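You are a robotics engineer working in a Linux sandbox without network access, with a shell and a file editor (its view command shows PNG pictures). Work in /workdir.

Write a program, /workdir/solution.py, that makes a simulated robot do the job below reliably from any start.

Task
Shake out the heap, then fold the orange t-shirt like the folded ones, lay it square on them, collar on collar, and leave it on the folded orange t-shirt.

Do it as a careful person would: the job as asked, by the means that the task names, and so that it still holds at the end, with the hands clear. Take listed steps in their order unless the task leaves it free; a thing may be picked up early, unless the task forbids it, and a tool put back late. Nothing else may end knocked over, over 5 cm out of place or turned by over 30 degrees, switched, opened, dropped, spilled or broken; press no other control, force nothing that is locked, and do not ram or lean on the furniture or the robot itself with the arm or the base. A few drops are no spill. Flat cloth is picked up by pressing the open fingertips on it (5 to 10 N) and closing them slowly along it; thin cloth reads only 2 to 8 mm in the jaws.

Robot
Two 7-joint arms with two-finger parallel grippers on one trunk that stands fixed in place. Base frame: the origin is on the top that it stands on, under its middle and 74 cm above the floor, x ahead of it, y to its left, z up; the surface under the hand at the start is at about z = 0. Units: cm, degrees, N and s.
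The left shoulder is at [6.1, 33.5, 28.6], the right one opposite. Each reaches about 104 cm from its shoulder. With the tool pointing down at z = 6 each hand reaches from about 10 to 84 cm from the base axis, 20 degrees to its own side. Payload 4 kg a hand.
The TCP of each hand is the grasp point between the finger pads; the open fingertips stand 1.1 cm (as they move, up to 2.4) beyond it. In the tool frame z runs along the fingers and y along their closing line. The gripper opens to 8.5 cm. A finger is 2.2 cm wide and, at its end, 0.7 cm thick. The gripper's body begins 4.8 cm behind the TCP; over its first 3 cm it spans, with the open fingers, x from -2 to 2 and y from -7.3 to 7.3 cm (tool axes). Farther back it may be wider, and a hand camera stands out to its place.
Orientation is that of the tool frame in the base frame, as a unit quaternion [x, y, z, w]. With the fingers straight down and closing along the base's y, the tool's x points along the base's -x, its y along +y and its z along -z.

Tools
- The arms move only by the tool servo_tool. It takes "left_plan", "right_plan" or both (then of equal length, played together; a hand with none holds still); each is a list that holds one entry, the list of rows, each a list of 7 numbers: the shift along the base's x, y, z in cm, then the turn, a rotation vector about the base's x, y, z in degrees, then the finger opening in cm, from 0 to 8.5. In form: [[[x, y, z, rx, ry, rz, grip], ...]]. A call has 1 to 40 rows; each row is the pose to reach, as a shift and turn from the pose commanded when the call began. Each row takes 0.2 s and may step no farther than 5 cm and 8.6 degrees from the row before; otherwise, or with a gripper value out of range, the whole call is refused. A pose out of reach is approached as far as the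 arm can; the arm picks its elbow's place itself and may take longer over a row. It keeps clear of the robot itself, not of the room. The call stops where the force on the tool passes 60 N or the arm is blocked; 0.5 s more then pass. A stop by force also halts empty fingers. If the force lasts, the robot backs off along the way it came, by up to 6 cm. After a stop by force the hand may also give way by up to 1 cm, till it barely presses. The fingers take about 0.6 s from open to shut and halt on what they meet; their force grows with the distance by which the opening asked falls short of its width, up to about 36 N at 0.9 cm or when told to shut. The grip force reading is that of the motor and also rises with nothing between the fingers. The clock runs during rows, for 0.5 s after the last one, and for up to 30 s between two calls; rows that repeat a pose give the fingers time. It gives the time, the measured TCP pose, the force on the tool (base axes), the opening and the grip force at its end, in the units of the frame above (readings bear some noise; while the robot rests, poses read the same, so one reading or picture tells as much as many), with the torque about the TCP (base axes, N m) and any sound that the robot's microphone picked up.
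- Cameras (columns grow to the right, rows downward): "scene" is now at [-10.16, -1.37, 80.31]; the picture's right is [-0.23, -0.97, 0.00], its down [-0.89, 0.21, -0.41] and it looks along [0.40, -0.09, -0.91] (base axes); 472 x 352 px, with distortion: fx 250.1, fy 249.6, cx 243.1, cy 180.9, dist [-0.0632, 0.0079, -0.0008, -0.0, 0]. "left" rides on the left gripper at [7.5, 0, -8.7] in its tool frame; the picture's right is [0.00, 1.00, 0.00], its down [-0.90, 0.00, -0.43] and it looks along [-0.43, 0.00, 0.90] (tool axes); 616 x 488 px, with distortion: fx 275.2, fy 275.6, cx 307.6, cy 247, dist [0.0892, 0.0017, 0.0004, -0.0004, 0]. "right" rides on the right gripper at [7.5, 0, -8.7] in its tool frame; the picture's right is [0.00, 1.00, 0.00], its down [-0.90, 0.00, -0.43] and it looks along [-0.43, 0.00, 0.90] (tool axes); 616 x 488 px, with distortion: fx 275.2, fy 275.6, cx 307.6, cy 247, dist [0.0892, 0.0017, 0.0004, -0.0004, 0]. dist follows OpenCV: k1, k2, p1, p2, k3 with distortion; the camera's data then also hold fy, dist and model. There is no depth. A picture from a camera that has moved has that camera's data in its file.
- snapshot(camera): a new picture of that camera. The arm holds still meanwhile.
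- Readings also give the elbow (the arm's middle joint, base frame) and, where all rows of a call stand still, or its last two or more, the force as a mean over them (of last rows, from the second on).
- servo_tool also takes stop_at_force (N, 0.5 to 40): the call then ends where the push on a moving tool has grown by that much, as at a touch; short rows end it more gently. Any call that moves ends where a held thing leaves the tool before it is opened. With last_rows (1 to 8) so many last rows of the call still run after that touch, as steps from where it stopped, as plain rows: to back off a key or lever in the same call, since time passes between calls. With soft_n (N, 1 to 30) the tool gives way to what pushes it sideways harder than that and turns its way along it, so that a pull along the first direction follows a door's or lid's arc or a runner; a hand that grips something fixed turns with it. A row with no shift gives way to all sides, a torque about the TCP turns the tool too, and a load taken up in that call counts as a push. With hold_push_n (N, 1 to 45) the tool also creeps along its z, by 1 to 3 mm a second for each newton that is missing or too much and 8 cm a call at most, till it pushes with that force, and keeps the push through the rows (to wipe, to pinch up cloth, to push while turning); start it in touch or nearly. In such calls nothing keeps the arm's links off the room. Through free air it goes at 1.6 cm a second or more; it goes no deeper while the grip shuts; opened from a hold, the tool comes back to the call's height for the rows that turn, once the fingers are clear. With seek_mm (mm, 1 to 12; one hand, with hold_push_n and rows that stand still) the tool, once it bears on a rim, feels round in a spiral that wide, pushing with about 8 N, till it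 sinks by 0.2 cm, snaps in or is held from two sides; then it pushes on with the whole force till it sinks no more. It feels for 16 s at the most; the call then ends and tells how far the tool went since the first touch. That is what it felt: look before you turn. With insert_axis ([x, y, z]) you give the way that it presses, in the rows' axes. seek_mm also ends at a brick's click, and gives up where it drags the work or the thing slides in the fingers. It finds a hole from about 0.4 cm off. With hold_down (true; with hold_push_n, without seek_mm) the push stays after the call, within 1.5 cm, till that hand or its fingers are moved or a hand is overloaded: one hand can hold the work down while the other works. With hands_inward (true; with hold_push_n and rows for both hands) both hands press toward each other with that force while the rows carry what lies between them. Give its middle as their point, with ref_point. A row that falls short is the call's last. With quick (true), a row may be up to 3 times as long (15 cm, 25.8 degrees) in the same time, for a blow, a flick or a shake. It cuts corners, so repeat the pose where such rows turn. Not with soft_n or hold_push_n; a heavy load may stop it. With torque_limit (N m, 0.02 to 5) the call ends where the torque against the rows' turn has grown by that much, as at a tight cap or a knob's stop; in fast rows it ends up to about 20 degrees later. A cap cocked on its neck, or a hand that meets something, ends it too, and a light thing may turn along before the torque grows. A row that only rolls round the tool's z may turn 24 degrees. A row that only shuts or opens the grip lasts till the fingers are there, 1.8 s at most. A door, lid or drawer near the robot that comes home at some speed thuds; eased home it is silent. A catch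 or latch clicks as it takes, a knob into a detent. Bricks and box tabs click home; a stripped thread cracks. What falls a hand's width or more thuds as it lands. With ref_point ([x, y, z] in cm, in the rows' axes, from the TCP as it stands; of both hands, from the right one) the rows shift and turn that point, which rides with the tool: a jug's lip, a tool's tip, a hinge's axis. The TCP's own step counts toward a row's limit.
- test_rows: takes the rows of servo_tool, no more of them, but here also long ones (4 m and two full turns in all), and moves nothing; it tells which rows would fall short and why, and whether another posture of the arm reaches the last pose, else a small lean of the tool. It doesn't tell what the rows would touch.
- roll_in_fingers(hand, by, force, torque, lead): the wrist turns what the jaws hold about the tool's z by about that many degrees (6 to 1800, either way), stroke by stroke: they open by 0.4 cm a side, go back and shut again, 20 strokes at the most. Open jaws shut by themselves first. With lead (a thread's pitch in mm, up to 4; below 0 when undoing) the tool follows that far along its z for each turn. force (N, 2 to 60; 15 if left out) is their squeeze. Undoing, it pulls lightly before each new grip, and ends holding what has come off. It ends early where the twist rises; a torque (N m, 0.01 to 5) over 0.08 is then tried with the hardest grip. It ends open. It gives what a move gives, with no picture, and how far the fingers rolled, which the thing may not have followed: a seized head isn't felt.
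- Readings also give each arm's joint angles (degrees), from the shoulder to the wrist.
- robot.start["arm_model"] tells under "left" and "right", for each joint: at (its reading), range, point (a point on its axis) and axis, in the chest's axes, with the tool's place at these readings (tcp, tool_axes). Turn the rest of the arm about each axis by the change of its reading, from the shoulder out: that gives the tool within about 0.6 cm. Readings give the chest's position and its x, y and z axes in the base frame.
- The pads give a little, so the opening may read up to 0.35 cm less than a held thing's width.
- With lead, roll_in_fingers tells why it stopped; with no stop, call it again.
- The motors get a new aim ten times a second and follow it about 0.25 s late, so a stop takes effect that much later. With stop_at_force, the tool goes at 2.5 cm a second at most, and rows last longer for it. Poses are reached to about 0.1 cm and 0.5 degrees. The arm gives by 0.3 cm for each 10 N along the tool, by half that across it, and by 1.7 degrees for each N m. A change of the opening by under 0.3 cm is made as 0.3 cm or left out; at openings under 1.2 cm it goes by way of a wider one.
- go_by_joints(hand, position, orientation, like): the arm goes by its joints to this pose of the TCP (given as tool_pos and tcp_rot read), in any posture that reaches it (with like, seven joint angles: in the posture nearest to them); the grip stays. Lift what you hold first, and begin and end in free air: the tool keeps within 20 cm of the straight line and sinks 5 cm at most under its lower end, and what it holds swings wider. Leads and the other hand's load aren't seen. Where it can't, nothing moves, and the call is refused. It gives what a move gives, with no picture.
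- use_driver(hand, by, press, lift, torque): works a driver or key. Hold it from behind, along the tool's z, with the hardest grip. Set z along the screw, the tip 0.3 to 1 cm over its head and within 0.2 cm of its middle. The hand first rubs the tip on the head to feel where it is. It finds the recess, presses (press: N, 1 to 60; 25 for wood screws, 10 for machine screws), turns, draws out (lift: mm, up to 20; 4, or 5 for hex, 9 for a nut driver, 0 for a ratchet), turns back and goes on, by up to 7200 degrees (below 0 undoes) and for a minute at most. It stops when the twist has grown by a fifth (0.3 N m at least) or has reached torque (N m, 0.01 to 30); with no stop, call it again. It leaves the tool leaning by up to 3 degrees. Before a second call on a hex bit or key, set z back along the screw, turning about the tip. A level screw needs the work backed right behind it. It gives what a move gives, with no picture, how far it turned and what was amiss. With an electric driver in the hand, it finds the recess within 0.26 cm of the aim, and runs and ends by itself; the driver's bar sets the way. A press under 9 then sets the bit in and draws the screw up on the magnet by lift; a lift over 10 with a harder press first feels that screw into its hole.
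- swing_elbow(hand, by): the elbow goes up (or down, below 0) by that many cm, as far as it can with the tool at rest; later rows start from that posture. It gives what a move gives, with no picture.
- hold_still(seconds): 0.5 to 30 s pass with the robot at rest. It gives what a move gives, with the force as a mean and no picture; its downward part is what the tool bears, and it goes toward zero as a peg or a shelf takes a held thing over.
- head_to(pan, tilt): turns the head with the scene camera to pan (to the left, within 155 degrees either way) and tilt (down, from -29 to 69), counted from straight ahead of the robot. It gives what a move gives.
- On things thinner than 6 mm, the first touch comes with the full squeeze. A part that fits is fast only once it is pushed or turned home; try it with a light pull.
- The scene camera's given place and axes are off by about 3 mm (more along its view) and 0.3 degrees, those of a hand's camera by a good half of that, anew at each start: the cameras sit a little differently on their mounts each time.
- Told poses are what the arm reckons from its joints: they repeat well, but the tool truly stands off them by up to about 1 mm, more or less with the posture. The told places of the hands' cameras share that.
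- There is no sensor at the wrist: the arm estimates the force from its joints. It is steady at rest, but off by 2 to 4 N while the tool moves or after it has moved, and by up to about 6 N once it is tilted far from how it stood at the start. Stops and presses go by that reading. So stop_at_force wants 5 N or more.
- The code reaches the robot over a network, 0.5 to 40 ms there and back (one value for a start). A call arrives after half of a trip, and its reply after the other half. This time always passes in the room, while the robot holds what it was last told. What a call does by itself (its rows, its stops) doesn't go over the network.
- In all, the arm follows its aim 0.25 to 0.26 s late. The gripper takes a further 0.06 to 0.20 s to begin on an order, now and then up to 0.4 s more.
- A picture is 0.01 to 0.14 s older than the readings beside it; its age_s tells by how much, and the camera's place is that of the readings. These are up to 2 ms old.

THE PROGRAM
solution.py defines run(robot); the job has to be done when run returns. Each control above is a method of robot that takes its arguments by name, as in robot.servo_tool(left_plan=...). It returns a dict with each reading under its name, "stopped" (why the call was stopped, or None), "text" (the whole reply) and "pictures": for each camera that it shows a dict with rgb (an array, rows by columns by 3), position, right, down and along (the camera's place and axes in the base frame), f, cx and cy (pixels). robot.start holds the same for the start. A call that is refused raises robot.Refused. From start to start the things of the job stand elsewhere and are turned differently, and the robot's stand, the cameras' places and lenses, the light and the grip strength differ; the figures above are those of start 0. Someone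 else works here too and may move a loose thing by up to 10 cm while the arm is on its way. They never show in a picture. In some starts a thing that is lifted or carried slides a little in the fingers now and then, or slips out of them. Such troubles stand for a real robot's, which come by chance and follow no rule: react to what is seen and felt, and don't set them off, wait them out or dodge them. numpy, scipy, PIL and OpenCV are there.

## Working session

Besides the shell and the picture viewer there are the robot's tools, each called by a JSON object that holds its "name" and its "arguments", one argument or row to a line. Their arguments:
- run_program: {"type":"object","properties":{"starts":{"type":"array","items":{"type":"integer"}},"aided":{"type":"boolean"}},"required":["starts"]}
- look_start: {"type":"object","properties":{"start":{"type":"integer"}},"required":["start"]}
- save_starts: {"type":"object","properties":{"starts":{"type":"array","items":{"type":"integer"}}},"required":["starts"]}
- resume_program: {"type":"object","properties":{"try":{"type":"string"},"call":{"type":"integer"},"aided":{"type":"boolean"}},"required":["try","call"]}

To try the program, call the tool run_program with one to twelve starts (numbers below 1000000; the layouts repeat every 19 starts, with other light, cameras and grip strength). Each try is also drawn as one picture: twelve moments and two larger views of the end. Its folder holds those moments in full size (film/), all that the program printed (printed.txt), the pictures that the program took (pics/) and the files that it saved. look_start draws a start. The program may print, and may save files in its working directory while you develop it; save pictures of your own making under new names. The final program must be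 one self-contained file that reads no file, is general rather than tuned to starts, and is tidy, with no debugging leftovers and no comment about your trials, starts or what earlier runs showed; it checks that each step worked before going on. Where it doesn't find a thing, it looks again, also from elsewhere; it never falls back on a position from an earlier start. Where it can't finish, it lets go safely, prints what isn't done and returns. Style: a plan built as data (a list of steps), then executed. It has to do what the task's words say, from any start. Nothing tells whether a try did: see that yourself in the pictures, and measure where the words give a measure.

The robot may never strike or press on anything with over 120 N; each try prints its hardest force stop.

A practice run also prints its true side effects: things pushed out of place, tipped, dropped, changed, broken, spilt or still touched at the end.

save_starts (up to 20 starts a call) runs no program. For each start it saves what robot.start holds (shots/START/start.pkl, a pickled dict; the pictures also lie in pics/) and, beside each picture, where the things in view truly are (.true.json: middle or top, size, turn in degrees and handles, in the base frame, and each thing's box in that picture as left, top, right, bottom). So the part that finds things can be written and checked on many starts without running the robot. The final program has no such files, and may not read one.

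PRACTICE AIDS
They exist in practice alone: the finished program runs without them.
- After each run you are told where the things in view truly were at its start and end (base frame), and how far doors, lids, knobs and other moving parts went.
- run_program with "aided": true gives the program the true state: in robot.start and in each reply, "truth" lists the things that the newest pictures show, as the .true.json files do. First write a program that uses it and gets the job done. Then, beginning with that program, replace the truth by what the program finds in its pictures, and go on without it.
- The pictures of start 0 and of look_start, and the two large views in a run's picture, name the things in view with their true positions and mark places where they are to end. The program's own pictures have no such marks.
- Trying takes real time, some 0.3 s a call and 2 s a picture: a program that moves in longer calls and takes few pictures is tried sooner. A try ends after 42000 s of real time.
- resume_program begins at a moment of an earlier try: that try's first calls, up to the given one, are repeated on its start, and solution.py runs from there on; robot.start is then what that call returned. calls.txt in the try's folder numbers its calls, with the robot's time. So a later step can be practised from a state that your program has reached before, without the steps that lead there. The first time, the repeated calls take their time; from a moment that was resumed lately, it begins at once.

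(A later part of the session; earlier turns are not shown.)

View /workdir/pics/a.png

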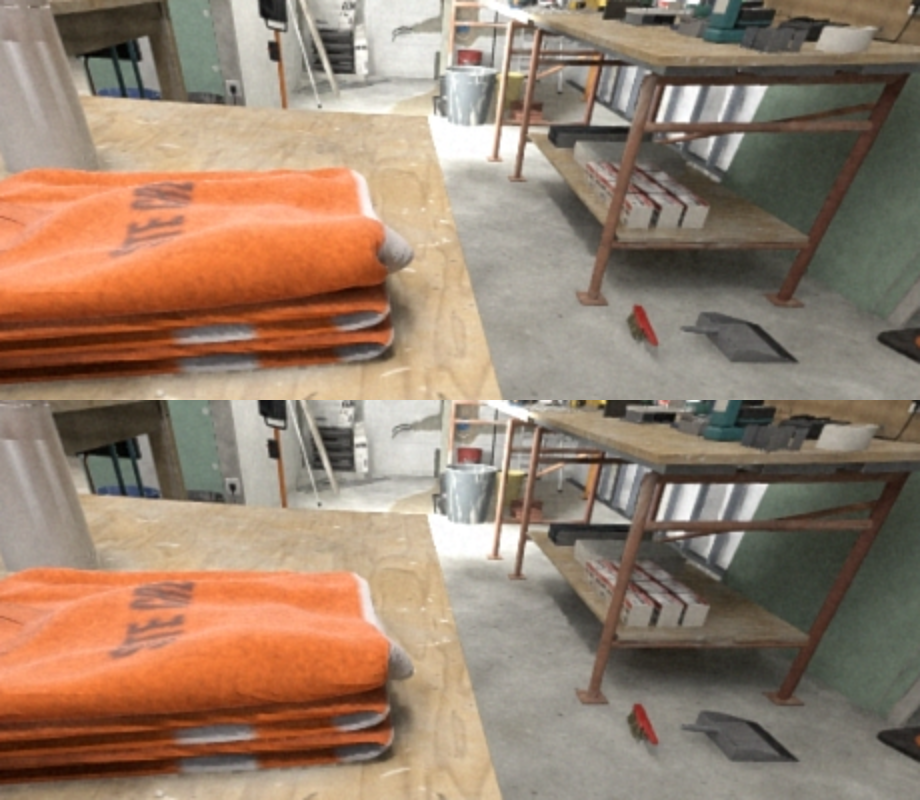

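```bash
cd /workdir; cp dev/sol.py dev/old/sol_014.py; for f in 5_1 6_2; do echo "=== $f"; grep -v '^   [lr] \|snap\|^push\|^fits\|^pile\| joints\| rows  $' /tmp/b_b/o_$f.txt | cut -c1-150 | head -70; done
```

```text
=== 5_1
== free the hands
== find the pile
== take the shirt by its edge
edge [33.16, 21.6, 0.0] [35.15, 27.0, 0.0]
edge [33.12, 21.55, 0.0] [33.91, 26.1, 0.0]
== take it by both sleeves
tip None
tip [47.59, 4.74, 47.5]
tip None
tip None
tip None
tip None
could not take it by both sleeves: the hanging shirt could not be gripped
== free the hands
== find the pile
== take the shirt by its edge
== take it by both sleeves
tip None
tip [46.66, 5.63, 47.5]
tip None
tip [44.33, 9.12, 18.1]
tip None
tip None
tip None
could not take it by both sleeves: the hanging shirt could not be gripped
== free the hands
== find the pile
== take the shirt by its edge
== take it by both sleeves
tip None
tip [47.65, 5.22, 48.2]
tip None
tip None
tip None
tip None
could not take it by both sleeves: the hanging shirt could not be gripped
== free the hands
== find the pile
== take the shirt by its edge
== take it by both sleeves
tip None
tip [46.82, 4.81, 48.2]
tip None
tip None
tip None
tip None
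could not take it by both sleeves: the hanging shirt could not be gripped
not done: take it by both sleeves; shake it out; lay it open; take it by its middle; lay it down doubled; take it along one side; fold it onto the pil
RESULT along -4.1..15.2 (+-18.2) across 32.7..52.5 (+-13.8) top 6.1 neck 10.5,42.5,2.9 t 109 active 88
22.2 left grips 49 at [(-24, -28), (-24, -20), (-20, -20), (-20, -16), (-8, 12), (-8, 16), (-4, -4), (-4, 0), (-4, 4), (-4, 8), (0, -48), (0, -4), (0,
=== 6_2
== free the hands
== find the pile
== take the shirt by its edge
edge [39.89, 24.73, 0.0] [31.25, 37.1, 0.0]
edge [39.91, 24.75, 0.0] [31.64, 36.98, 0.0]
== take it by both sleeves
tip [45.34, 5.04, 56.6]
tip [42.28, 5.12, 22.3]
tip [42.21, 5.18, 22.3]
tip [41.78, 3.69, 22.02]
sag 5.09 30.93
sag 3.3 33.16
sag 2.32 34.16
hold {'left': array([ 17.5, -14.5]), 'right': array([-24.25, -16.75])} 0.46
[52s sim 45.5] 13 rows stopped in row 1 (right hand): the held thing left the tool 
could not take it by both sleeves: the shirt slipped out of the fingers
== free the hands
== find the pile
== take the shirt by its edge
edge [43.38, 15.69, 0.0] [46.97, 22.38, 0.0]
edge [43.41, 15.66, 0.0] [46.38, 22.19, 0.0]
== take it by both sleeves
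tip None
tip [46.57, 6.75, 47.5]
tip None
tip None
tip None
tip None
could not take it by both sleeves: the hanging shirt could not be gripped
== free the hands
== find the pile
== take the shirt by its edge
== take it by both sleeves
tip None
tip [47.16, 5.7, 45.4]
tip [44.08, 7.08, 21.6]
tip [44.49, 6.6, 21.6]
tip [45.48, 4.25, 21.3]
sag 3.61 22.94
sag 2.83 24.45
sag 2.1 25.45
sag 1.31 26.45
hold {'left': array([-34.  ,  -1.75]), 'right': array([-12.25, -12.25])} 0.35
tip [46.14, 13.9, 22.3]
tip [45.19, 13.72, 23.0]
tip [45.95, 11.25, 22.59]
sag 5.93 69.3
sag 4.99 70.66
hold {'left': array([ 24.75, -44.  ]), 'right': array([-34. ,   0.5])} 0.92
[207s sim 115.6] 19 rows stopped in row 1 (right hand): the held thing left the tool 
could not take it by both sleeves: the shirt slipped out of the fingers
== free the hands
== find the pile
== take the shirt by its edge
== take it by both sleeves
tip [39.9, 9.44, 15.3]
tip [41.06, 5.22, 15.3]
tip [40.72, 3.44, 14.85]
sag 10.03 75.0
hold {'left': array([ 22.5 , -44.75]), 'right': array([-33.5,   9.5])} 0.93
corner [43.75, 35.46, 0.0] expected [47.0, 34.21, 0.0] [0.91, 0.4, 0.0]
sag 9.0 60.17
sag 5.86 63.76
sag 4.66 65.19
hold {'left': array([-34.  ,  -1.75]), 'right': array([34.75,  8.  ])} 0.75
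[252s sim 150.5] 5 rows stopped in row 1 (right hand): the held thing left the tool 
could not take it by both sleeves: the shirt slipped out of the fingers
not done: take it by both sleeves; shake it out; lay it open; take it by its middle; lay it down doubled; take it along one side; fold it onto the pil
RESULT along -9.4..10.0 (+-18.2) across -43.8..-11.3 (+-13.8) top 5.5 neck 0.9,-24.5,1.9 t 157 active 122
22.4 left grips 52 at [(-8, -24), (-8, -16), (-4, -28), (-4, -24), (-4, -20), (-4, -16), (0, -32), (0, -28), (0, -24), (0, -20), (0, -16), (0, -12), (
```

```bash
cd /workdir; for f in 9_2 3_2 16_1; do echo "=== $f"; grep '^hold\|^could\|^corner\|^middle\|^doubled\|grips\|torn\|slipped$' /tmp/b_b/o_$f.txt | sed 's/array//g; s/  */ /g' | cut -c1-130 | head -$([ $f = 9_2 ] && echo 80 || echo 34); done
```

```text
=== 9_2
hold {'left': ([ 19. , -14.5]), 'right': ([-24.25, -16. ])} 0.48
hold {'left': ([ 22.5 , -43.25]), 'right': ([-35.5, 8. ])} 0.84
corner [45.0, 71.46, 0.0] expected [47.0, 72.71, 0.0] [0.9, 0.44, 0.0]
hold {'left': ([34. , 1.25]), 'right': ([-34. , 5.75])} 0.93
middle left [36.77, 76.58, 0.0] 0.88
middle right [40.51, 35.24, 0.0] 0.91
doubled [39.06, -25.94, 0.3] [0.03, 1.0, 0.0] expected [37.7, -26.88, 0.3] 0.93 print [-0.5, -0.26] [0.01, 1.0, 0.0] 0.23 0.97
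could not fold it onto the pile: the shirt slipped out of the fingers
hold {'left': ([33. , -4.25]), 'right': ([-23.5, -20.5])} 0.4
hold {'left': ([ 1.5 , -50.75]), 'right': ([-3., 23.])} 0.72
hold {'left': ([35.5 , 5.75]), 'right': ([-23.25, -45.5 ])} 0.89
corner [44.25, 37.07, 0.0] expected [47.0, 37.57, 0.0] [0.9, -0.44, 0.0]
hold {'left': ([-34.75, 5. ]), 'right': ([34., -1.])} 0.81
hold {'left': ([32.5, 8. ]), 'right': ([-25.5, -42.5])} 0.88
hold {'left': ([35.5, 6.5]), 'right': ([-20.25, -45.5 ])} 0.93
corner [44.0, 36.86, 0.0] expected [47.0, 37.36, 0.0] [0.91, -0.42, 0.0]
hold {'left': ([-34.75, 5. ]), 'right': ([34.75, -1. ])} 0.79
hold {'left': ([32.5, 14. ]), 'right': ([-27. , -40.25])} 0.53
could not take it by both sleeves: the sleeves were not found
hold {'left': ([33.25, 5. ]), 'right': ([-24. , -48.5])} 0.93
corner [44.0, 39.68, 0.0] expected [47.0, 41.43, 0.0] [0.91, -0.42, 0.0]
hold {'left': ([-34.75, 4.25]), 'right': ([33.25, -3.25])} 0.78
hold {'left': ([36.5 , 11.75]), 'right': ([-22.5 , -44.75])} 0.77
corner [44.25, 38.07, 0.0] expected [47.0, 37.57, 0.0] [0.91, -0.41, 0.0]
hold {'left': ([-31. , 6.5]), 'right': ([34.75, -1. ])} 0.8
hold {'left': ([34.75, 5. ]), 'right': ([-24., -44.])} 0.9
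corner [43.5, 37.85, 0.0] expected [47.0, 36.6, 0.0] [0.89, -0.46, 0.0]
hold {'left': ([-32.5, 5. ]), 'right': ([34.75, 0.5 ])} 0.79
hold {'left': ([-35.5, 3.5]), 'right': ([ 26.25, -44. ])} 0.84
corner [45.5, 38.26, 0.0] expected [47.0, 36.26, 0.0] [0.87, -0.48, 0.0]
hold {'left': ([30.25, 2.75]), 'right': ([ 24. , -44.75])} 0.78
could not take it by both sleeves: the sleeves were not found
hold {'left': ([33.25, 2.75]), 'right': ([-27., -47.])} 0.92
corner [47.25, 42.58, 0.0] expected [47.0, 40.33, 0.0] [0.89, -0.46, 0.0]
hold {'left': ([31., -1.]), 'right': ([-31. , 0.5])} 0.94
hold {'left': ([ 22.5 , -46.25]), 'right': ([-31.25, 6.5 ])} 0.89
corner [44.25, 66.77, 0.0] expected [47.0, 67.77, 0.0] [0.92, 0.4, 0.0]
hold {'left': ([32.25, -2. ]), 'right': ([-31. , 0.5])} 0.92
middle left [32.06, 76.31, 0.0] 0.83
middle right [36.71, 34.46, 0.0] 0.87
doubled [40.73, -25.65, 0.3] [0.03, 1.0, 0.0] expected [37.7, -26.88, 0.3] 0.77 print [0.13, -4.03] [-0.13, 0.99, 0.0] 0.02 6.95
could not take it along one side: the shirt does not lie doubled
24.3 left grips 45 at [(-8, -24), (-8, -16), (-4, -24), (-4, -20), (-4, -16), (-4, -12), (0, -28), (0, -24), (0, -20), (0, -16), (
35.5 right grips 8 at [(-36, 0), (-36, 4), (-32, 4)]
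51.2 left grips 12 at [(16, -48), (20, -44), (20, -40), (24, -48), (24, -44), (24, -40)]
65.2 left grips 6 at [(32, 0), (36, 0), (36, 4)]
91.7 left grips 4 at [(20, -16), (24, -16)]
91.7 right grips 5 at [(-24, -16), (-20, -16)]
120.7 left grips 11 at [(12, -20), (12, -12), (16, -20), (16, -12)]
120.7 right grips 9 at [(12, -44), (12, 8), (12, 12), (16, -44), (16, 8), (16, 12)]
125.0 slipped
143.4 left grips 4 at [(-32, -8), (-32, -4)]
158.2 right grips 4 at [(20, -44), (24, -48), (24, -44)]
171.8 left grips 5 at [(-36, 4), (-32, 4), (-32, 8)]
185.9 right grips 8 at [(32, -4), (32, 0), (36, 0)]
200.4 right grips 1 at [(24, -44)]
213.6 left grips 2 at [(-36, 4), (-32, 4)]
228.1 right grips 8 at [(32, -4), (32, 0), (36, 0), (36, 4)]
243.7 right grips 2 at [(20, -48), (24, -48)]
265.3 left grips 11 at [(-36, 0), (-36, 4), (-32, 4), (-32, 8), (-28, 8)]
280.6 right grips 7 at [(28, -8), (28, -4), (32, -4), (36, 0)]
295.0 right grips 3 at [(24, -44)]
309.3 right grips 7 at [(32, -4), (32, 0), (36, 0)]
323.8 right grips 2 at [(24, -44)]
338.2 right grips 9 at [(32, -4), (32, 0), (36, 0)]
352.7 right grips 3 at [(24, -44)]
367.3 left grips 9 at [(32, -4), (32, 0), (36, 0)]
391.6 right grips 2 at [(-24, -44)]
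407.7 right grips 15 at [(-36, 0), (-36, 4), (-32, 0), (-32, 4), (-28, 0)]
422.1 left grips 1 at [(24, -48)]
438.2 left grips 8 at [(32, -4), (32, 0), (36, 0)]
467.9 left grips 7 at [(20, -16), (24, -16), (24, 8), (24, 12)]
467.9 right grips 5 at [(-24, -16), (-20, -16)]
=== 3_2
hold {'left': ([-6.75, 16.25]), 'right': ([ 9.75, -11.75])} 0.47
hold {'left': ([ 19.5 , -46.25]), 'right': ([-32.75, 6.5 ])} 0.85
corner [44.5, 27.15, 0.0] expected [47.0, 28.65, 0.0] [0.92, 0.39, 0.0]
hold {'left': ([31. , -1.75]), 'right': ([-35.5, 3.5])} 0.92
middle left [35.69, 38.44, 0.0] 0.91
middle right [40.37, -3.24, 0.0] 0.87
doubled [38.03, 2.95, 0.3] [0.0, 1.0, 0.0] expected [37.7, -2.05, 0.3] 0.81 print [-3.9, -1.34] [-0.09, 1.0, 0.0] 0.21 6.09
could not fold it onto the pile: the shirt slipped out of the fingers
hold {'left': ([-36.25, 4.25]), 'right': ([ 19., -19.])} 0.62
hold {'left': ([-37., 2.]), 'right': ([ 21. , -49.25])} 0.84
corner [45.0, 1.22, 0.0] expected [47.0, -1.53, 0.0] [0.9, -0.44, 0.0]
hold {'left': ([29.5, 3.5]), 'right': ([ 21.75, -48.5 ])} 0.81
could not take it by both sleeves: the shirt slipped out of the fingers
hold {'left': ([33.25, -1. ]), 'right': ([-24. , -48.5])} 0.91
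corner [45.75, 1.45, 0.0] expected [47.0, 0.2, 0.0] [0.89, -0.46, 0.0]
hold {'left': ([31. , -0.25]), 'right': ([-32.5, 2. ])} 0.94
middle left [36.15, 37.55, 0.0] 0.85
middle right [37.68, -5.34, 0.0] 0.86
doubled [40.29, 2.77, 0.3] [0.05, 1.0, 0.0] expected [37.7, -2.05, 0.3] 0.75 print [-4.09, -2.61] [0.09, 1.0, 0.0] 0.01 5.62
could not take it along one side: the shirt does not lie doubled
hold {'left': ([ 6. , -46.25]), 'right': ([-6.75, 20. ])} 0.84
corner [47.0, 6.84, 0.0] expected [47.0, 5.84, 0.0] [1.0, -0.06, 0.0]
hold {'left': ([34., 2.]), 'right': ([-10.5, 23. ])} 0.6
hold {'left': ([32.75, 8. ]), 'right': ([-23.25, -44.75])} 0.91
corner [44.25, -4.53, 0.0] expected [47.0, -1.28, 0.0] [0.91, -0.41, 0.0]
hold {'left': ([-37., 2.]), 'right': ([31.75, 2. ])} 0.8
hold {'left': ([-36.25, 3.5 ]), 'right': ([ 23.25, -42.5 ])} 0.91
corner [43.75, -6.01, 0.0] expected [47.0, -6.01, 0.0] [0.88, -0.48, 0.0]
hold {'left': ([32.5, 5. ]), 'right': ([ 21. , -39.5])} 0.73
corner [45.25, 21.97, 0.0] expected [47.0, 17.22, 0.0] [1.0, 0.01, 0.0]
hold {'left': ([33.25, 4.25]), 'right': ([-26., 8.])} 0.88
hold {'left': ([34., 2.]), 'right': ([-25.5, -44. ])} 0.85
could not take it by both sleeves: the sleeves were not found
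23.1 left grips 51 at [(-8, -24), (-8, -16), (-4, -28), (-4, -24), (-4, -20), (-4, -16), (0, -32), (0, -28), (0, -24), (0, -20), (
=== 16_1
hold {'left': ([ 19. , -14.5]), 'right': ([-24.25, -16.75])} 0.5
hold {'left': ([ 23.25, -47. ]), 'right': ([-37.75, 2. ])} 0.85
corner [43.5, 62.12, 0.0] expected [47.0, 64.12, 0.0] [0.88, 0.47, 0.0]
hold {'left': ([32.5, -1. ]), 'right': ([-37.75, 2. ])} 0.91
middle left [33.01, 71.87, 0.0] 0.75
middle right [33.46, 28.67, 0.0] 0.77
doubled [36.99, -33.94, 0.3] [0.03, 1.0, 0.0] expected [33.63, -34.83, 0.3] 0.8 print [3.7, 2.72] [-0.1, 1.0, 0.0] 0.0 7.28
could not take it along one side: the shirt does not lie doubled
hold {'left': ([34.75, 4.25]), 'right': ([-22.5, -18.5])} 0.75
hold {'left': ([-24. , -48.5]), 'right': ([36.25, 2. ])} 0.85
corner [44.0, 60.31, 0.0] expected [47.0, 61.81, 0.0] [0.89, 0.46, 0.0]
hold {'left': ([-23.25, -45.5 ]), 'right': ([-27. , 0.25])} 0.75
corner [46.0, 25.23, 0.0] expected [47.0, 26.98, 0.0] [0.99, -0.14, 0.0]
hold {'left': ([26.75, 8. ]), 'right': ([-31.75, 1.25])} 0.88
hold {'left': ([29. , 5.75]), 'right': ([-27. , -47.75])} 0.85
corner [45.5, 35.83, 0.0] expected [47.0, 35.83, 0.0] [0.91, -0.41, 0.0]
hold {'left': ([29., 5.]), 'right': ([-31. , 3.5])} 0.92
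hold {'left': ([ 22.5, -45.5]), 'right': ([-30.25, 15.5 ])} 0.5
hold {'left': ([ 21.75, -46.25]), 'right': ([-39.25, 3.5 ])} 0.86
could not take it by both sleeves: the sleeves were not found
hold {'left': ([ 22.5 , -46.25]), 'right': ([-32.75, 6.5 ])} 0.86
corner [43.5, 56.53, 0.0] expected [47.0, 60.78, 0.0] [0.91, 0.41, 0.0]
hold {'left': ([32.5 , 4.25]), 'right': ([-31. , 6.5])} 0.92
middle left [38.62, 69.6, 0.0] 0.69
middle right [37.77, 25.99, 0.0] 0.76
doubled [35.63, -34.16, 0.3] [0.0, 1.0, 0.0] expected [33.63, -34.83, 0.3] 0.94 print [0.0, 0.0] [0.0, 1.0, 0.0] 0.23 0.0
24.7 left grips 60 at [(-8, -24), (-8, -16), (-4, -36), (-4, -28), (-4, -24), (-4, -20), (-4, -16), (0, -36), (0, -32), (0, -28), 
36.7 right grips 5 at [(-36, 0), (-36, 4)]
52.3 left grips 3 at [(20, -44), (24, -48), (24, -44)]
66.7 left grips 9 at [(32, -4), (32, 0), (36, 0)]
93.3 left grips 6 at [(20, -16), (24, -16), (24, 12)]
93.3 right grips 5 at [(-24, -16), (-20, -16), (-20, 12)]
126.9 right grips 13 at [(20, -20), (20, -16), (20, -12), (24, -20), (24, -16), (24, -12), (24, 8), (24, 12)]
137.7 left grips 4 at [(-24, -48), (-24, -44), (-20, -48)]
```

```bash
cd /workdir; wc -l dev/sol.py; ls dev
```

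```text
963 dev/sol.py
b1.py
base.py
base2.py
batch.sh
bsum.sh
c1.py
cam.py
cloth.py
dbg.sh
dbl.py
e1.py
elb.py
fake.py
final.sh
go.py
ikfit.py
jit.py
k1.py
k2.py
kin.py
l1.py
l2.py
l3.py
meas.py
mk.sh
mont.py
old
res.sh
show.sh
sim.py
sol.py
sol_hem.py
t1.py
t2.py
two.sh
x1.py
```

```bash
cd /workdir; sed -n 1,420p dev/sol.py
```

```text
"""Shake out a heaped t-shirt, fold it like those on the pile and lay it square on them.

The shirt is brought into both hands by its sleeves, shaken and laid open, front up. It is then lifted
by its middle and laid down doubled, and at last lifted along one side and laid on the pile in an S,
which turns both sides under. Lengths are in cm.
"""
import time  #D
from collections import namedtuple

import cv2
import numpy as np
from scipy.spatial.transform import Rotation

HANDS = ("left", "right")
SIDE = {"left": 1, "right": -1}
OTHER = {"left": "right", "right": "left"}
AHEAD, LEFT, UP = np.eye(3)
UPPER_ARM, FOREARM = 42.1, 31.4
HAND_LENGTH = 31.0                       # from the wrist to the TCP
WRIST_BEND = 100                         # degrees, with a margin
WRIST_REACH = (29.0, 68.0)               # from the shoulder, with a margin
HAND_CAMERA = np.array([7.5, 0.0, -8.7])
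EASY_POSTURE = [0, 0, 0, 90, 0, 90, 0]
GRIP_DEPTH = 2.0                         # from the TCP to where held cloth leaves the fingers
PINCH_GAP = 4.5
EMPTY_GAP = 0.1

# The shirt's pattern: u toward its left sleeve, v toward its collar, from the middle of the print.
HALF_OUTLINE = [(0, 16.3), (4, 17), (8, 19), (9.6, 17.4), (21.7, 12.5), (36.9, 2.9), (30.1, -10.1),
                (25, -9.3), (24, -17), (24, -47)]
STRIPES = [(-22, -17), (-33.5, -28)]     # on the front alone
PRINT_SIZE = (9.5, 2.1)                  # half its width and height
SLEEVE_TIP = np.array([36.9, 2.9])
SLEEVE_WAY = np.array([0.966, 0.26])     # the way that this corner points
COLLAR_TOP = 19.0
SIDE_FOLD = 13.75
CROSS_FOLD = -17.3
PILE_HEIGHT = 3.7
PATTERN_CORNER = np.array([-60.0, -70.0])
PATTERN_SCALE = 4                        # pixels per cm
BARE, CLOTH, STRIPE, PRINT = range(4)

SHOW = (51, 4, 72)                       # where the hands hold the shirt up before the head
WORK_PLACE = 42.5                        # how far left of the pile's middle the shirt is spread
LONGEST_SPAN = 75
SLEEVE_SPAN = 61                         # the least span of a shirt held by the ends of its sleeves
MAX_ROUNDS = 4

Pose = namedtuple("Pose", "point rot grip", defaults=(None, None, None))


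class Setback(Exception):
    """A step did not work; the plan is gone through afresh from how things are."""


def note(*a):  #D
    print(*[np.round(x, 2).tolist() if isinstance(x, (np.ndarray, float)) else x for x in a], flush=True)  #D


def unit(vector):
    return np.asarray(vector, float) / np.linalg.norm(vector)


def level(vector):
    return np.asarray(vector, float) * (1, 1, 0)


def turned(vector, degrees):
    return Rotation.from_euler("z", degrees, degrees=True).apply(vector)


class Frame(namedtuple("Frame", "origin u v")):
    """A plane in the room, with the axes of the shirt's pattern."""

    def at(self, u, v, up=0.0):
        return self.origin + np.multiply.outer(u, self.u) + np.multiply.outer(v, self.v) + up * UP

    def grid(self, us, vs):
        return self.at(*np.meshgrid(us, vs))

    def place_of(self, point):
        return np.stack([(point - self.origin) @ self.u, (point - self.origin) @ self.v], -1)


# ---------------------------------------------------------------- seeing

def draw_pattern(half_width=99.0, bottom=-99.0):
    """The flat shirt as a map of BARE, CLOTH, STRIPE and PRINT, cut off at the given folds."""
    outline = np.array(HALF_OUTLINE + [(-u, v) for u, v in HALF_OUTLINE[:0:-1]])
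    image = np.zeros((110 * PATTERN_SCALE, 120 * PATTERN_SCALE), np.uint8)
    cv2.fillPoly(image, [np.round((outline - PATTERN_CORNER) * PATTERN_SCALE).astype(np.int32)], CLOTH)
    v, u = np.indices(image.shape) / PATTERN_SCALE + PATTERN_CORNER[::-1, None, None]
    for low, high in STRIPES:
        image[(v > low) & (v < high) & (image > 0)] = STRIPE
    image[(abs(u) < PRINT_SIZE[0]) & (abs(v) < PRINT_SIZE[1])] = PRINT
    image[(abs(u) > half_width) | (v < bottom)] = BARE
    return image


OPEN = draw_pattern()
DOUBLED = draw_pattern(bottom=CROSS_FOLD)
FOLDED = draw_pattern(SIDE_FOLD, CROSS_FOLD)


def pattern_at(pattern, places):
    index = np.round((places - PATTERN_CORNER) * PATTERN_SCALE).astype(int)
    return pattern[index[..., 1].clip(0, pattern.shape[0] - 1), index[..., 0].clip(0, pattern.shape[1] - 1)]


def hang_length(place):
    """How long the shirt hangs from this place."""
    return np.linalg.norm(np.array(HALF_OUTLINE) - (-abs(place[0]), place[1]), axis=1).max()


def colours(picture, points):
    """What the picture shows at a 2-D array of points in the room; black outside its view."""
    ray = points - picture["position"]
    depth = np.maximum(ray @ picture["along"], 1e-3)
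    x, y = ray @ picture["right"] / depth, ray @ picture["down"] / depth
    k1, k2, p1, p2, k3 = picture["dist"]
    r = np.minimum(x * x + y * y, 3)
    gain = 1 + r * (k1 + r * (k2 + r * k3))
    column = (x * gain + 2 * p1 * x * y + p2 * (r + 2 * x * x)) * picture["f"] + picture["cx"]
    row = (y * gain + 2 * p2 * x * y + p1 * (r + 2 * y * y)) * picture["fy"] + picture["cy"]
    column[r >= 3] = -9
    return cv2.remap(picture["rgb"], column.astype(np.float32), row.astype(np.float32),
                     cv2.INTER_LINEAR).astype(np.float32)


def is_orange(rgb):
    red, green, blue = np.moveaxis(rgb + 4, -1, 0)
    return (red > 1.42 * green) & (green > 1.3 * blue) & (red > 60)


def over_pile(pile, points, margin):
    u, v = np.moveaxis(pile.place_of(points), -1, 0)
    return (abs(u) < SIDE_FOLD + margin) & (v > CROSS_FOLD - margin) & (v < COLLAR_TOP + margin)


def before_pile(pile, picture, points, margin=2.5):
    """Which of the points have the pile behind them, as the picture's camera sees them."""
    ray = points - picture["position"]
    ray = ray / np.minimum(ray[..., 2:], -1e-3)
    return np.any([over_pile(pile, picture["position"] + ray * (z - picture["position"][2]), margin)
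                   for z in (0, PILE_HEIGHT)], axis=0)


def evidence(picture, points, pile=None):
    """1 where orange cloth shows, -1 where something else does; 0 if dark, out of view or maybe the pile."""
    rgb = colours(picture, points)
    orange = 1 if pile is None else ~before_pile(pile, picture, points, 1.5)
    return np.where(is_orange(rgb), orange, np.where(rgb[..., 0] > 85, -1, 0)).astype(np.float32)


def window(half, scale):
    return np.stack(np.meshgrid(*(np.arange(-size * scale, size * scale + 1) / scale for size in half)), -1)


def slide(see, wanted, guess, centre, half, slack, turns, scale):
    """Shift and turn a level frame till the map wanted, of centre +- half, best fits see(points)."""
    us, vs = np.moveaxis(window(np.add(half, slack), scale), -1, 0)
    best = (guess, -1.0)
    for degrees in turns:
        frame = Frame(guess.at(*centre), turned(guess.u, degrees), turned(guess.v, degrees))
        fits = cv2.matchTemplate(see(frame.at(us, vs)), wanted.astype(np.float32), cv2.TM_CCORR)
        _, score, _, spot = cv2.minMaxLoc(cv2.GaussianBlur(fits, (3, 3), 0) / abs(wanted).sum())
        if score > best[1]:
            best = (frame._replace(origin=frame.at(*(np.array(spot) / scale - slack - centre))), score)
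    return best


def match(picture, pattern, guess, centre, half, slack, turns, pile=None, scale=2):
    """The frame in which a window of the pattern fits, and the share that agrees less that which does not."""
    wanted = np.choose(pattern_at(pattern, window(half, scale) + centre), [-1, 1, -1, 0])
    return slide(lambda points: evidence(picture, points, pile), wanted, guess, np.array(centre), half, slack, turns, scale)


def match_pile(picture, guess, slack, turn):
    rough, _ = match(picture, FOLDED, guess, (0.0, 1.0), (18, 22), slack, range(-turn, turn + 1, 5), scale=1)
    return match(picture, FOLDED, rough, (0.0, 1.0), (18, 22), 2, np.arange(-3.5, 3.6, 0.7), scale=4)


def match_print(picture, guess, slack):
    """The frame that has the dark print in its middle, and how clearly that shows."""
    def see(points):
        red = colours(picture, points)[..., 0]
        return np.clip((1 - red / max(1, np.percentile(red, 65)) - 0.1) / 0.25, 0, 1).astype(np.float32)

    inside = pattern_at(OPEN, window((12, 4), 4)) == PRINT
    return slide(see, inside - inside.mean(), guess, np.zeros(2), (12, 4), slack, np.arange(-10, 10.1, 1), 4)


def frames_apart(one, other):
    """How far apart two frames put the corners of a folded shirt."""
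    corners = np.meshgrid([-SIDE_FOLD, SIDE_FOLD], [CROSS_FOLD, COLLAR_TOP])
    return np.linalg.norm(level(one.at(*corners) - other.at(*corners)), axis=-1).max()


def overhang(picture, pile, margin):
    """The area of orange cloth that shows farther than margin beyond the pile's edges."""
    points = pile.at(*np.moveaxis(window((40, 40), 4), -1, 0))
    cloth = cv2.morphologyEx(is_orange(colours(picture, points)).astype(np.uint8), cv2.MORPH_OPEN, np.ones((3, 3)))
    _, parts = cv2.connectedComponents(cloth)
    joined = np.isin(parts, parts[over_pile(pile, points, 0) & (cloth > 0)])
    return (joined & ~over_pile(pile, points, margin)).sum() / 16


def loose_cloth(picture, pile, centre, half, scale):
    """The largest stretch of orange beside the pile: its mask, and the table point of each pixel."""
    xs, ys = (np.arange(-size, size, 1 / scale) for size in half)
    points = Frame(level(centre) + 0.5 * UP, AHEAD, LEFT).grid(xs, ys)
    mask = is_orange(colours(picture, points)) & ~before_pile(pile, picture, points)
    mask = cv2.morphologyEx(mask.astype(np.uint8), cv2.MORPH_OPEN, np.ones((scale, scale), np.uint8))
    _, parts = cv2.connectedComponents(cv2.dilate(mask, np.ones((7 * scale, 7 * scale), np.uint8)))
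    sizes = np.bincount(parts[mask > 0], minlength=2)
    return mask * (parts == max(1, sizes.argmax())), points


def outer_corner(mask, points, scale, merit, inset):
    """A point just inside that place of the outline which has the highest merit."""
    outlines, _ = cv2.findContours(mask.astype(np.uint8), cv2.RETR_EXTERNAL, cv2.CHAIN_APPROX_NONE)
    outlines = [outline[:, 0] for outline in outlines if cv2.contourArea(outline) > 12 * scale ** 2]
    inside = points[cv2.distanceTransform(mask.astype(np.uint8), cv2.DIST_L2, 5) > inset * scale]
    if not outlines or not len(inside):
        return None
    columns, rows = np.vstack(outlines).T
    corner = points[rows, columns][merit[rows, columns].argmax()]
    return level(inside[np.linalg.norm(inside - corner, axis=1).argmin()])


def heap_shape(mask, points, scale):
    """The middle of a heap's bulk, and for each pixel how far and slender it sticks out from there."""
    disc = cv2.getStructuringElement(cv2.MORPH_ELLIPSE, (11 * scale + 1,) * 2)
    bulk = cv2.morphologyEx(mask.astype(np.uint8), cv2.MORPH_CLOSE, disc)
    depth = cv2.distanceTransform(bulk, cv2.DIST_L2, 5)
    middle = level(points[depth >= 0.7 * depth.max()].mean(0))
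    return middle, np.linalg.norm(points - middle, axis=2) - 25 * cv2.GaussianBlur(bulk.astype(np.float32), (0, 0), 5 * scale)


def hanging_tip(pictures, top, pile):
    """The lowest tip of what hangs from top: where the outlines in all the pictures meet."""
    offsets = np.arange(-14.0, 14.1, 0.8)
    x, y = (a.ravel() for a in np.meshgrid(offsets, offsets))
    heights = np.arange(9.0, top[2] - 20, 0.7)
    points = level(top) + np.stack(np.broadcast_arrays(x, y, heights[:, None]), -1)
    votes = np.array([evidence(picture, points, pile) for picture in pictures])
    solid = (votes.min(0) >= 0) & (votes.sum(0) >= 2)
    runs = np.flatnonzero(np.convolve(solid.sum(1) >= 2, np.ones(8), "valid") == 8)
    if not len(runs):
        return None
    near_tip = slice(runs[0] + 1, runs[0] + 4)
    return level(points[near_tip][solid[near_tip]].mean(0)) + UP * heights[runs[0]]


def sharpened_tip(pictures, tip):
    """Where the rays to the cloth's lowest point cross, in close pictures taken level with the tip."""
    normal, moment = 0.002 * np.eye(3), 0.002 * tip
    for picture in pictures:
        across = unit(np.cross(tip - picture["position"], UP))
        points = Frame(tip, across, UP).grid(np.arange(-10, 10, 0.15), np.arange(-4, 6, 0.15))
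        mask = cv2.morphologyEx(is_orange(colours(picture, points)).astype(np.uint8), cv2.MORPH_OPEN, np.ones((3, 3)))
        _, parts = cv2.connectedComponents(mask)
        hanging = points[np.isin(parts, parts[-1][mask[-1] > 0])]
        if len(hanging):
            lowest = hanging[hanging[:, 2].argmin()]
            end = hanging[np.linalg.norm((hanging - lowest) * (1, 1, 2.5), axis=1) < 3]
            ray = unit(level(end.mean(0)) + UP * lowest[2] - picture["position"])
            off_ray = np.eye(3) - np.outer(ray, ray)
            normal, moment = normal + off_ray, moment + off_ray @ picture["position"]
    return np.linalg.solve(normal, moment)


def ridge_sag(picture, left, right):
    """How far the top of the cloth between the hands sags in the middle."""
    span = np.linalg.norm(right - left)
    shares, depths = np.linspace(0.2, 0.8, 25), np.arange(-6, 30, 0.25)
    seen = is_orange(colours(picture, Frame(left, unit(right - left), -UP).grid(shares * span, depths)))
    solid = cv2.erode(seen.astype(np.uint8), np.ones((5, 1), np.uint8)) > 0
    tops = np.where(solid.any(0), depths[solid.argmax(0)] - 0.5, depths[-1])
    return float(np.percentile(tops / (4 * shares * (1 - shares)), 35))


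def flap_places(ends, span, side, along, depth):
    """The pattern's places on one of the two flaps that hang from the line between the held ends."""
    line = (ends[1] - ends[0]) / span
    down = side * unit([-line[1], line[0]])
    return ends[0] + along[..., None] * line + depth[..., None] * down


def hanging_look(ends, span, side, along, depth):
    """Where a shirt so held shows orange, with the given side's flap nearer to the camera."""
    near, far = (pattern_at(OPEN, flap_places(ends, span, k, along, depth)) for k in (side, -side))
    kinds = np.where(near != BARE, near, far)
    front_shows = (near != BARE) == (side < 0)
    return (kinds != BARE) & ~((kinds == STRIPE) & front_shows)


def read_hold(picture, pile, left, right, sag, expected):
    """Which places of the pattern the two hands hold, and how well that explains the picture."""
    span = np.linalg.norm(right - left)
    along, depth = np.meshgrid(np.arange(-14, span + 14, 1.25), np.arange(0, 70, 1.25))
    droop = sag * np.maximum(0, 4 * along / span * (1 - along / span)) * np.maximum(0, 1 - depth / 35)
    points = Frame(left, unit(right - left), -UP).at(along, depth + droop)
    seen = is_orange(colours(picture, points))
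    counts = ~(before_pile(pile, picture, points) & seen)
    along, depth, seen = along[counts], depth[counts], seen[counts]

    def merit(ends, side):
        drawn = hanging_look(ends, span, side, along, depth)
        slack = np.linalg.norm(ends[1] - ends[0]) - span - 2
        surprise = sum(min(30, np.linalg.norm(end - expected[h]), 8 + np.linalg.norm(end * (-1, 1) - expected[h]))
                       for h, end in zip(HANDS, ends) if h in expected)
        surprise += 12 * (ends[0, 0] < ends[1, 0])
        return (drawn & seen).sum() / max(1, (drawn | seen).sum()) - 0.0006 * slack ** 2 - 0.0015 * surprise

    def refined(score, ends, side):
        for step in (3, 1.5, 0.75):
            for _ in range(5):
                tries = [ends + step * way.reshape(2, 2) for way in np.vstack([np.eye(4), -np.eye(4)])]
                scores = [merit(other, side) for other in tries]
                if max(scores) <= score:
                    break
                score, ends = max(scores), tries[np.argmax(scores)]
        return score, ends, side

    marks = [(22.5, -45.5), (12, -45.5), (34, 2), (30, -8), (20, 11), (7.5, 17), (22, -25)]
    marks += [(-u, v) for u, v in marks]
    pairs = [np.array([a, b], float) for a in marks for b in marks]
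    seeds = [(merit(ends, side), ends, side) for ends in pairs for side in (1, -1)
             if -8 < np.linalg.norm(ends[1] - ends[0]) - span < 14]
    if not seeds:
        return {}, 0.0
    seeds.sort(key=lambda seed: -seed[0])
    fits = [refined(*seed) for seed in seeds[:8]]
    note("fits", [(round(float(f[0]), 2), f[1].round().astype(int).tolist(), f[2]) for f in sorted(fits, key=lambda f: -f[0])[:5]])  #D
    score, ends, _ = max(fits, key=lambda fit: fit[0])
    return dict(zip(HANDS, ends)), score


# ---------------------------------------------------------------- moving

def fingertip(gap):
    """How far the fingertips stand beyond the TCP."""
    return float(np.interp(gap, [0, 2, 4, 6, 8.5], [2.4, 2.33, 2.14, 1.8, 1.1]))


def tool_rotation(jaws, fingers):
    jaws = unit(jaws - fingers * (jaws @ fingers))
    return Rotation.from_matrix(np.stack([np.cross(jaws, fingers), jaws, fingers], 1))


def wrist_bend(wrist, fingers):
    """The angle between forearm and fingers, the wrist being there from the shoulder and the elbow up."""
    reach, line = np.linalg.norm(wrist), unit(wrist)
    angle = np.arccos(np.clip((reach ** 2 + FOREARM ** 2 - UPPER_ARM ** 2) / (2 * reach * FOREARM), -1, 1))
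    return np.degrees(np.arccos((line * np.cos(angle) + unit(line * line[2] - UP) * np.sin(angle)) @ fingers))


class Arms:
    """Moves both hands through lists of poses and watches what they hold."""

    def __init__(self, robot):
        self.robot = robot
        self.state = robot.start
        self.shoulder = {h: np.array([6.05, 33.5 * SIDE[h], 28.6]) for h in HANDS}
        self.pose = {h: self.measured(h, 8.5) for h in HANDS}
        self.holding = set()
        self.t0 = time.time()  #D

    def measured(self, hand, grip):
        return Pose(np.array(self.state[hand + "_tool_pos"]), Rotation.from_quat(self.state[hand + "_tcp_rot"]), grip)

    def tip(self, hand):
        pose = self.pose[hand]
        return pose.point + pose.rot.apply(UP) * GRIP_DEPTH

    def span(self):
        return np.linalg.norm(self.tip("left") - self.tip("right"))

    def push(self, hand):
        return self.state[hand + "_contact_force"][2]

    def picture(self, camera):
        reply = self.robot.snapshot(camera=camera)
        self.log("snap " + camera, reply, True)  #D
        picture = dict(reply["pictures"][camera])
        picture.update({key: np.array(picture[key]) for key in ("position", "right", "down", "along")})
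        return picture

    def log(self, tag, s, short=False):  #D
        t = [t for t in s.get("truth") or [] if "work" in t["name"]]  #D
        print(f"[{time.time() - self.t0:.0f}s sim {s.get('time_s', '')}] {tag} {(s.get('stopped') or '')[:100]}", *([] if short else [f"\n   {h[0]} {np.round(s[h + '_tool_pos'], 1).tolist()} F{s[h + '_contact_force']} gap {s[h + '_finger_gap']} q{np.round(s[h + '_joint angles']).astype(int).tolist()}" for h in HANDS]), *([f"T {t[0]['own_corners']} {t[0]['neck']} {t[0].get('lies_open')}"] if t and short else []), flush=True)  #D

    def aim(self, hand, point, fingers=-UP, camera=None, grip=None, most_roll=180):
        """The pose at point whose fingers are as near to the given direction as the wrist allows."""
        line = point - self.shoulder[hand]
        far, fingers = np.linalg.norm(line), unit(fingers)
        least, most = (np.arccos(np.clip((far ** 2 + HAND_LENGTH ** 2 - reach ** 2) / (2 * far * HAND_LENGTH), -1, 1))
                       for reach in WRIST_REACH)
        across = unit(fingers - line * (fingers @ line) / far ** 2)
        for angle in np.linspace(np.clip(np.arccos(fingers @ line / far), least, most), least, 60):
            fingers = unit(line) * np.cos(angle) + across * np.sin(angle)
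            if wrist_bend(line - HAND_LENGTH * fingers, fingers) < WRIST_BEND:
                break
        easy = level(line - HAND_LENGTH * fingers)
        roll = 0 if camera is None else np.degrees(np.arctan2(np.cross(easy, camera)[2], easy @ camera))
        return Pose(point, tool_rotation(np.cross(turned(easy, np.clip(roll, -most_roll, most_roll)), UP), fingers), grip)

    def bearing(self, hand, point, fingers, camera=None):
        """The like pose that has the held cloth at point."""
        pose = self.aim(hand, point - unit(fingers) * GRIP_DEPTH, fingers, camera, most_roll=120)
        return pose._replace(point=point - pose.rot.apply(UP) * GRIP_DEPTH)

    def flat_rotation(self, hand, point, camera):
        """A rotation with both fingertips level at point, the camera as near as may be to that side."""
        options = []
        for turn in range(-90, 91, 10):
            facing = turned(unit(level(camera)), turn)
            for lean in range(-44, 45, 4):
                fingers = facing * np.sin(np.radians(lean)) - UP * np.cos(np.radians(lean))
```

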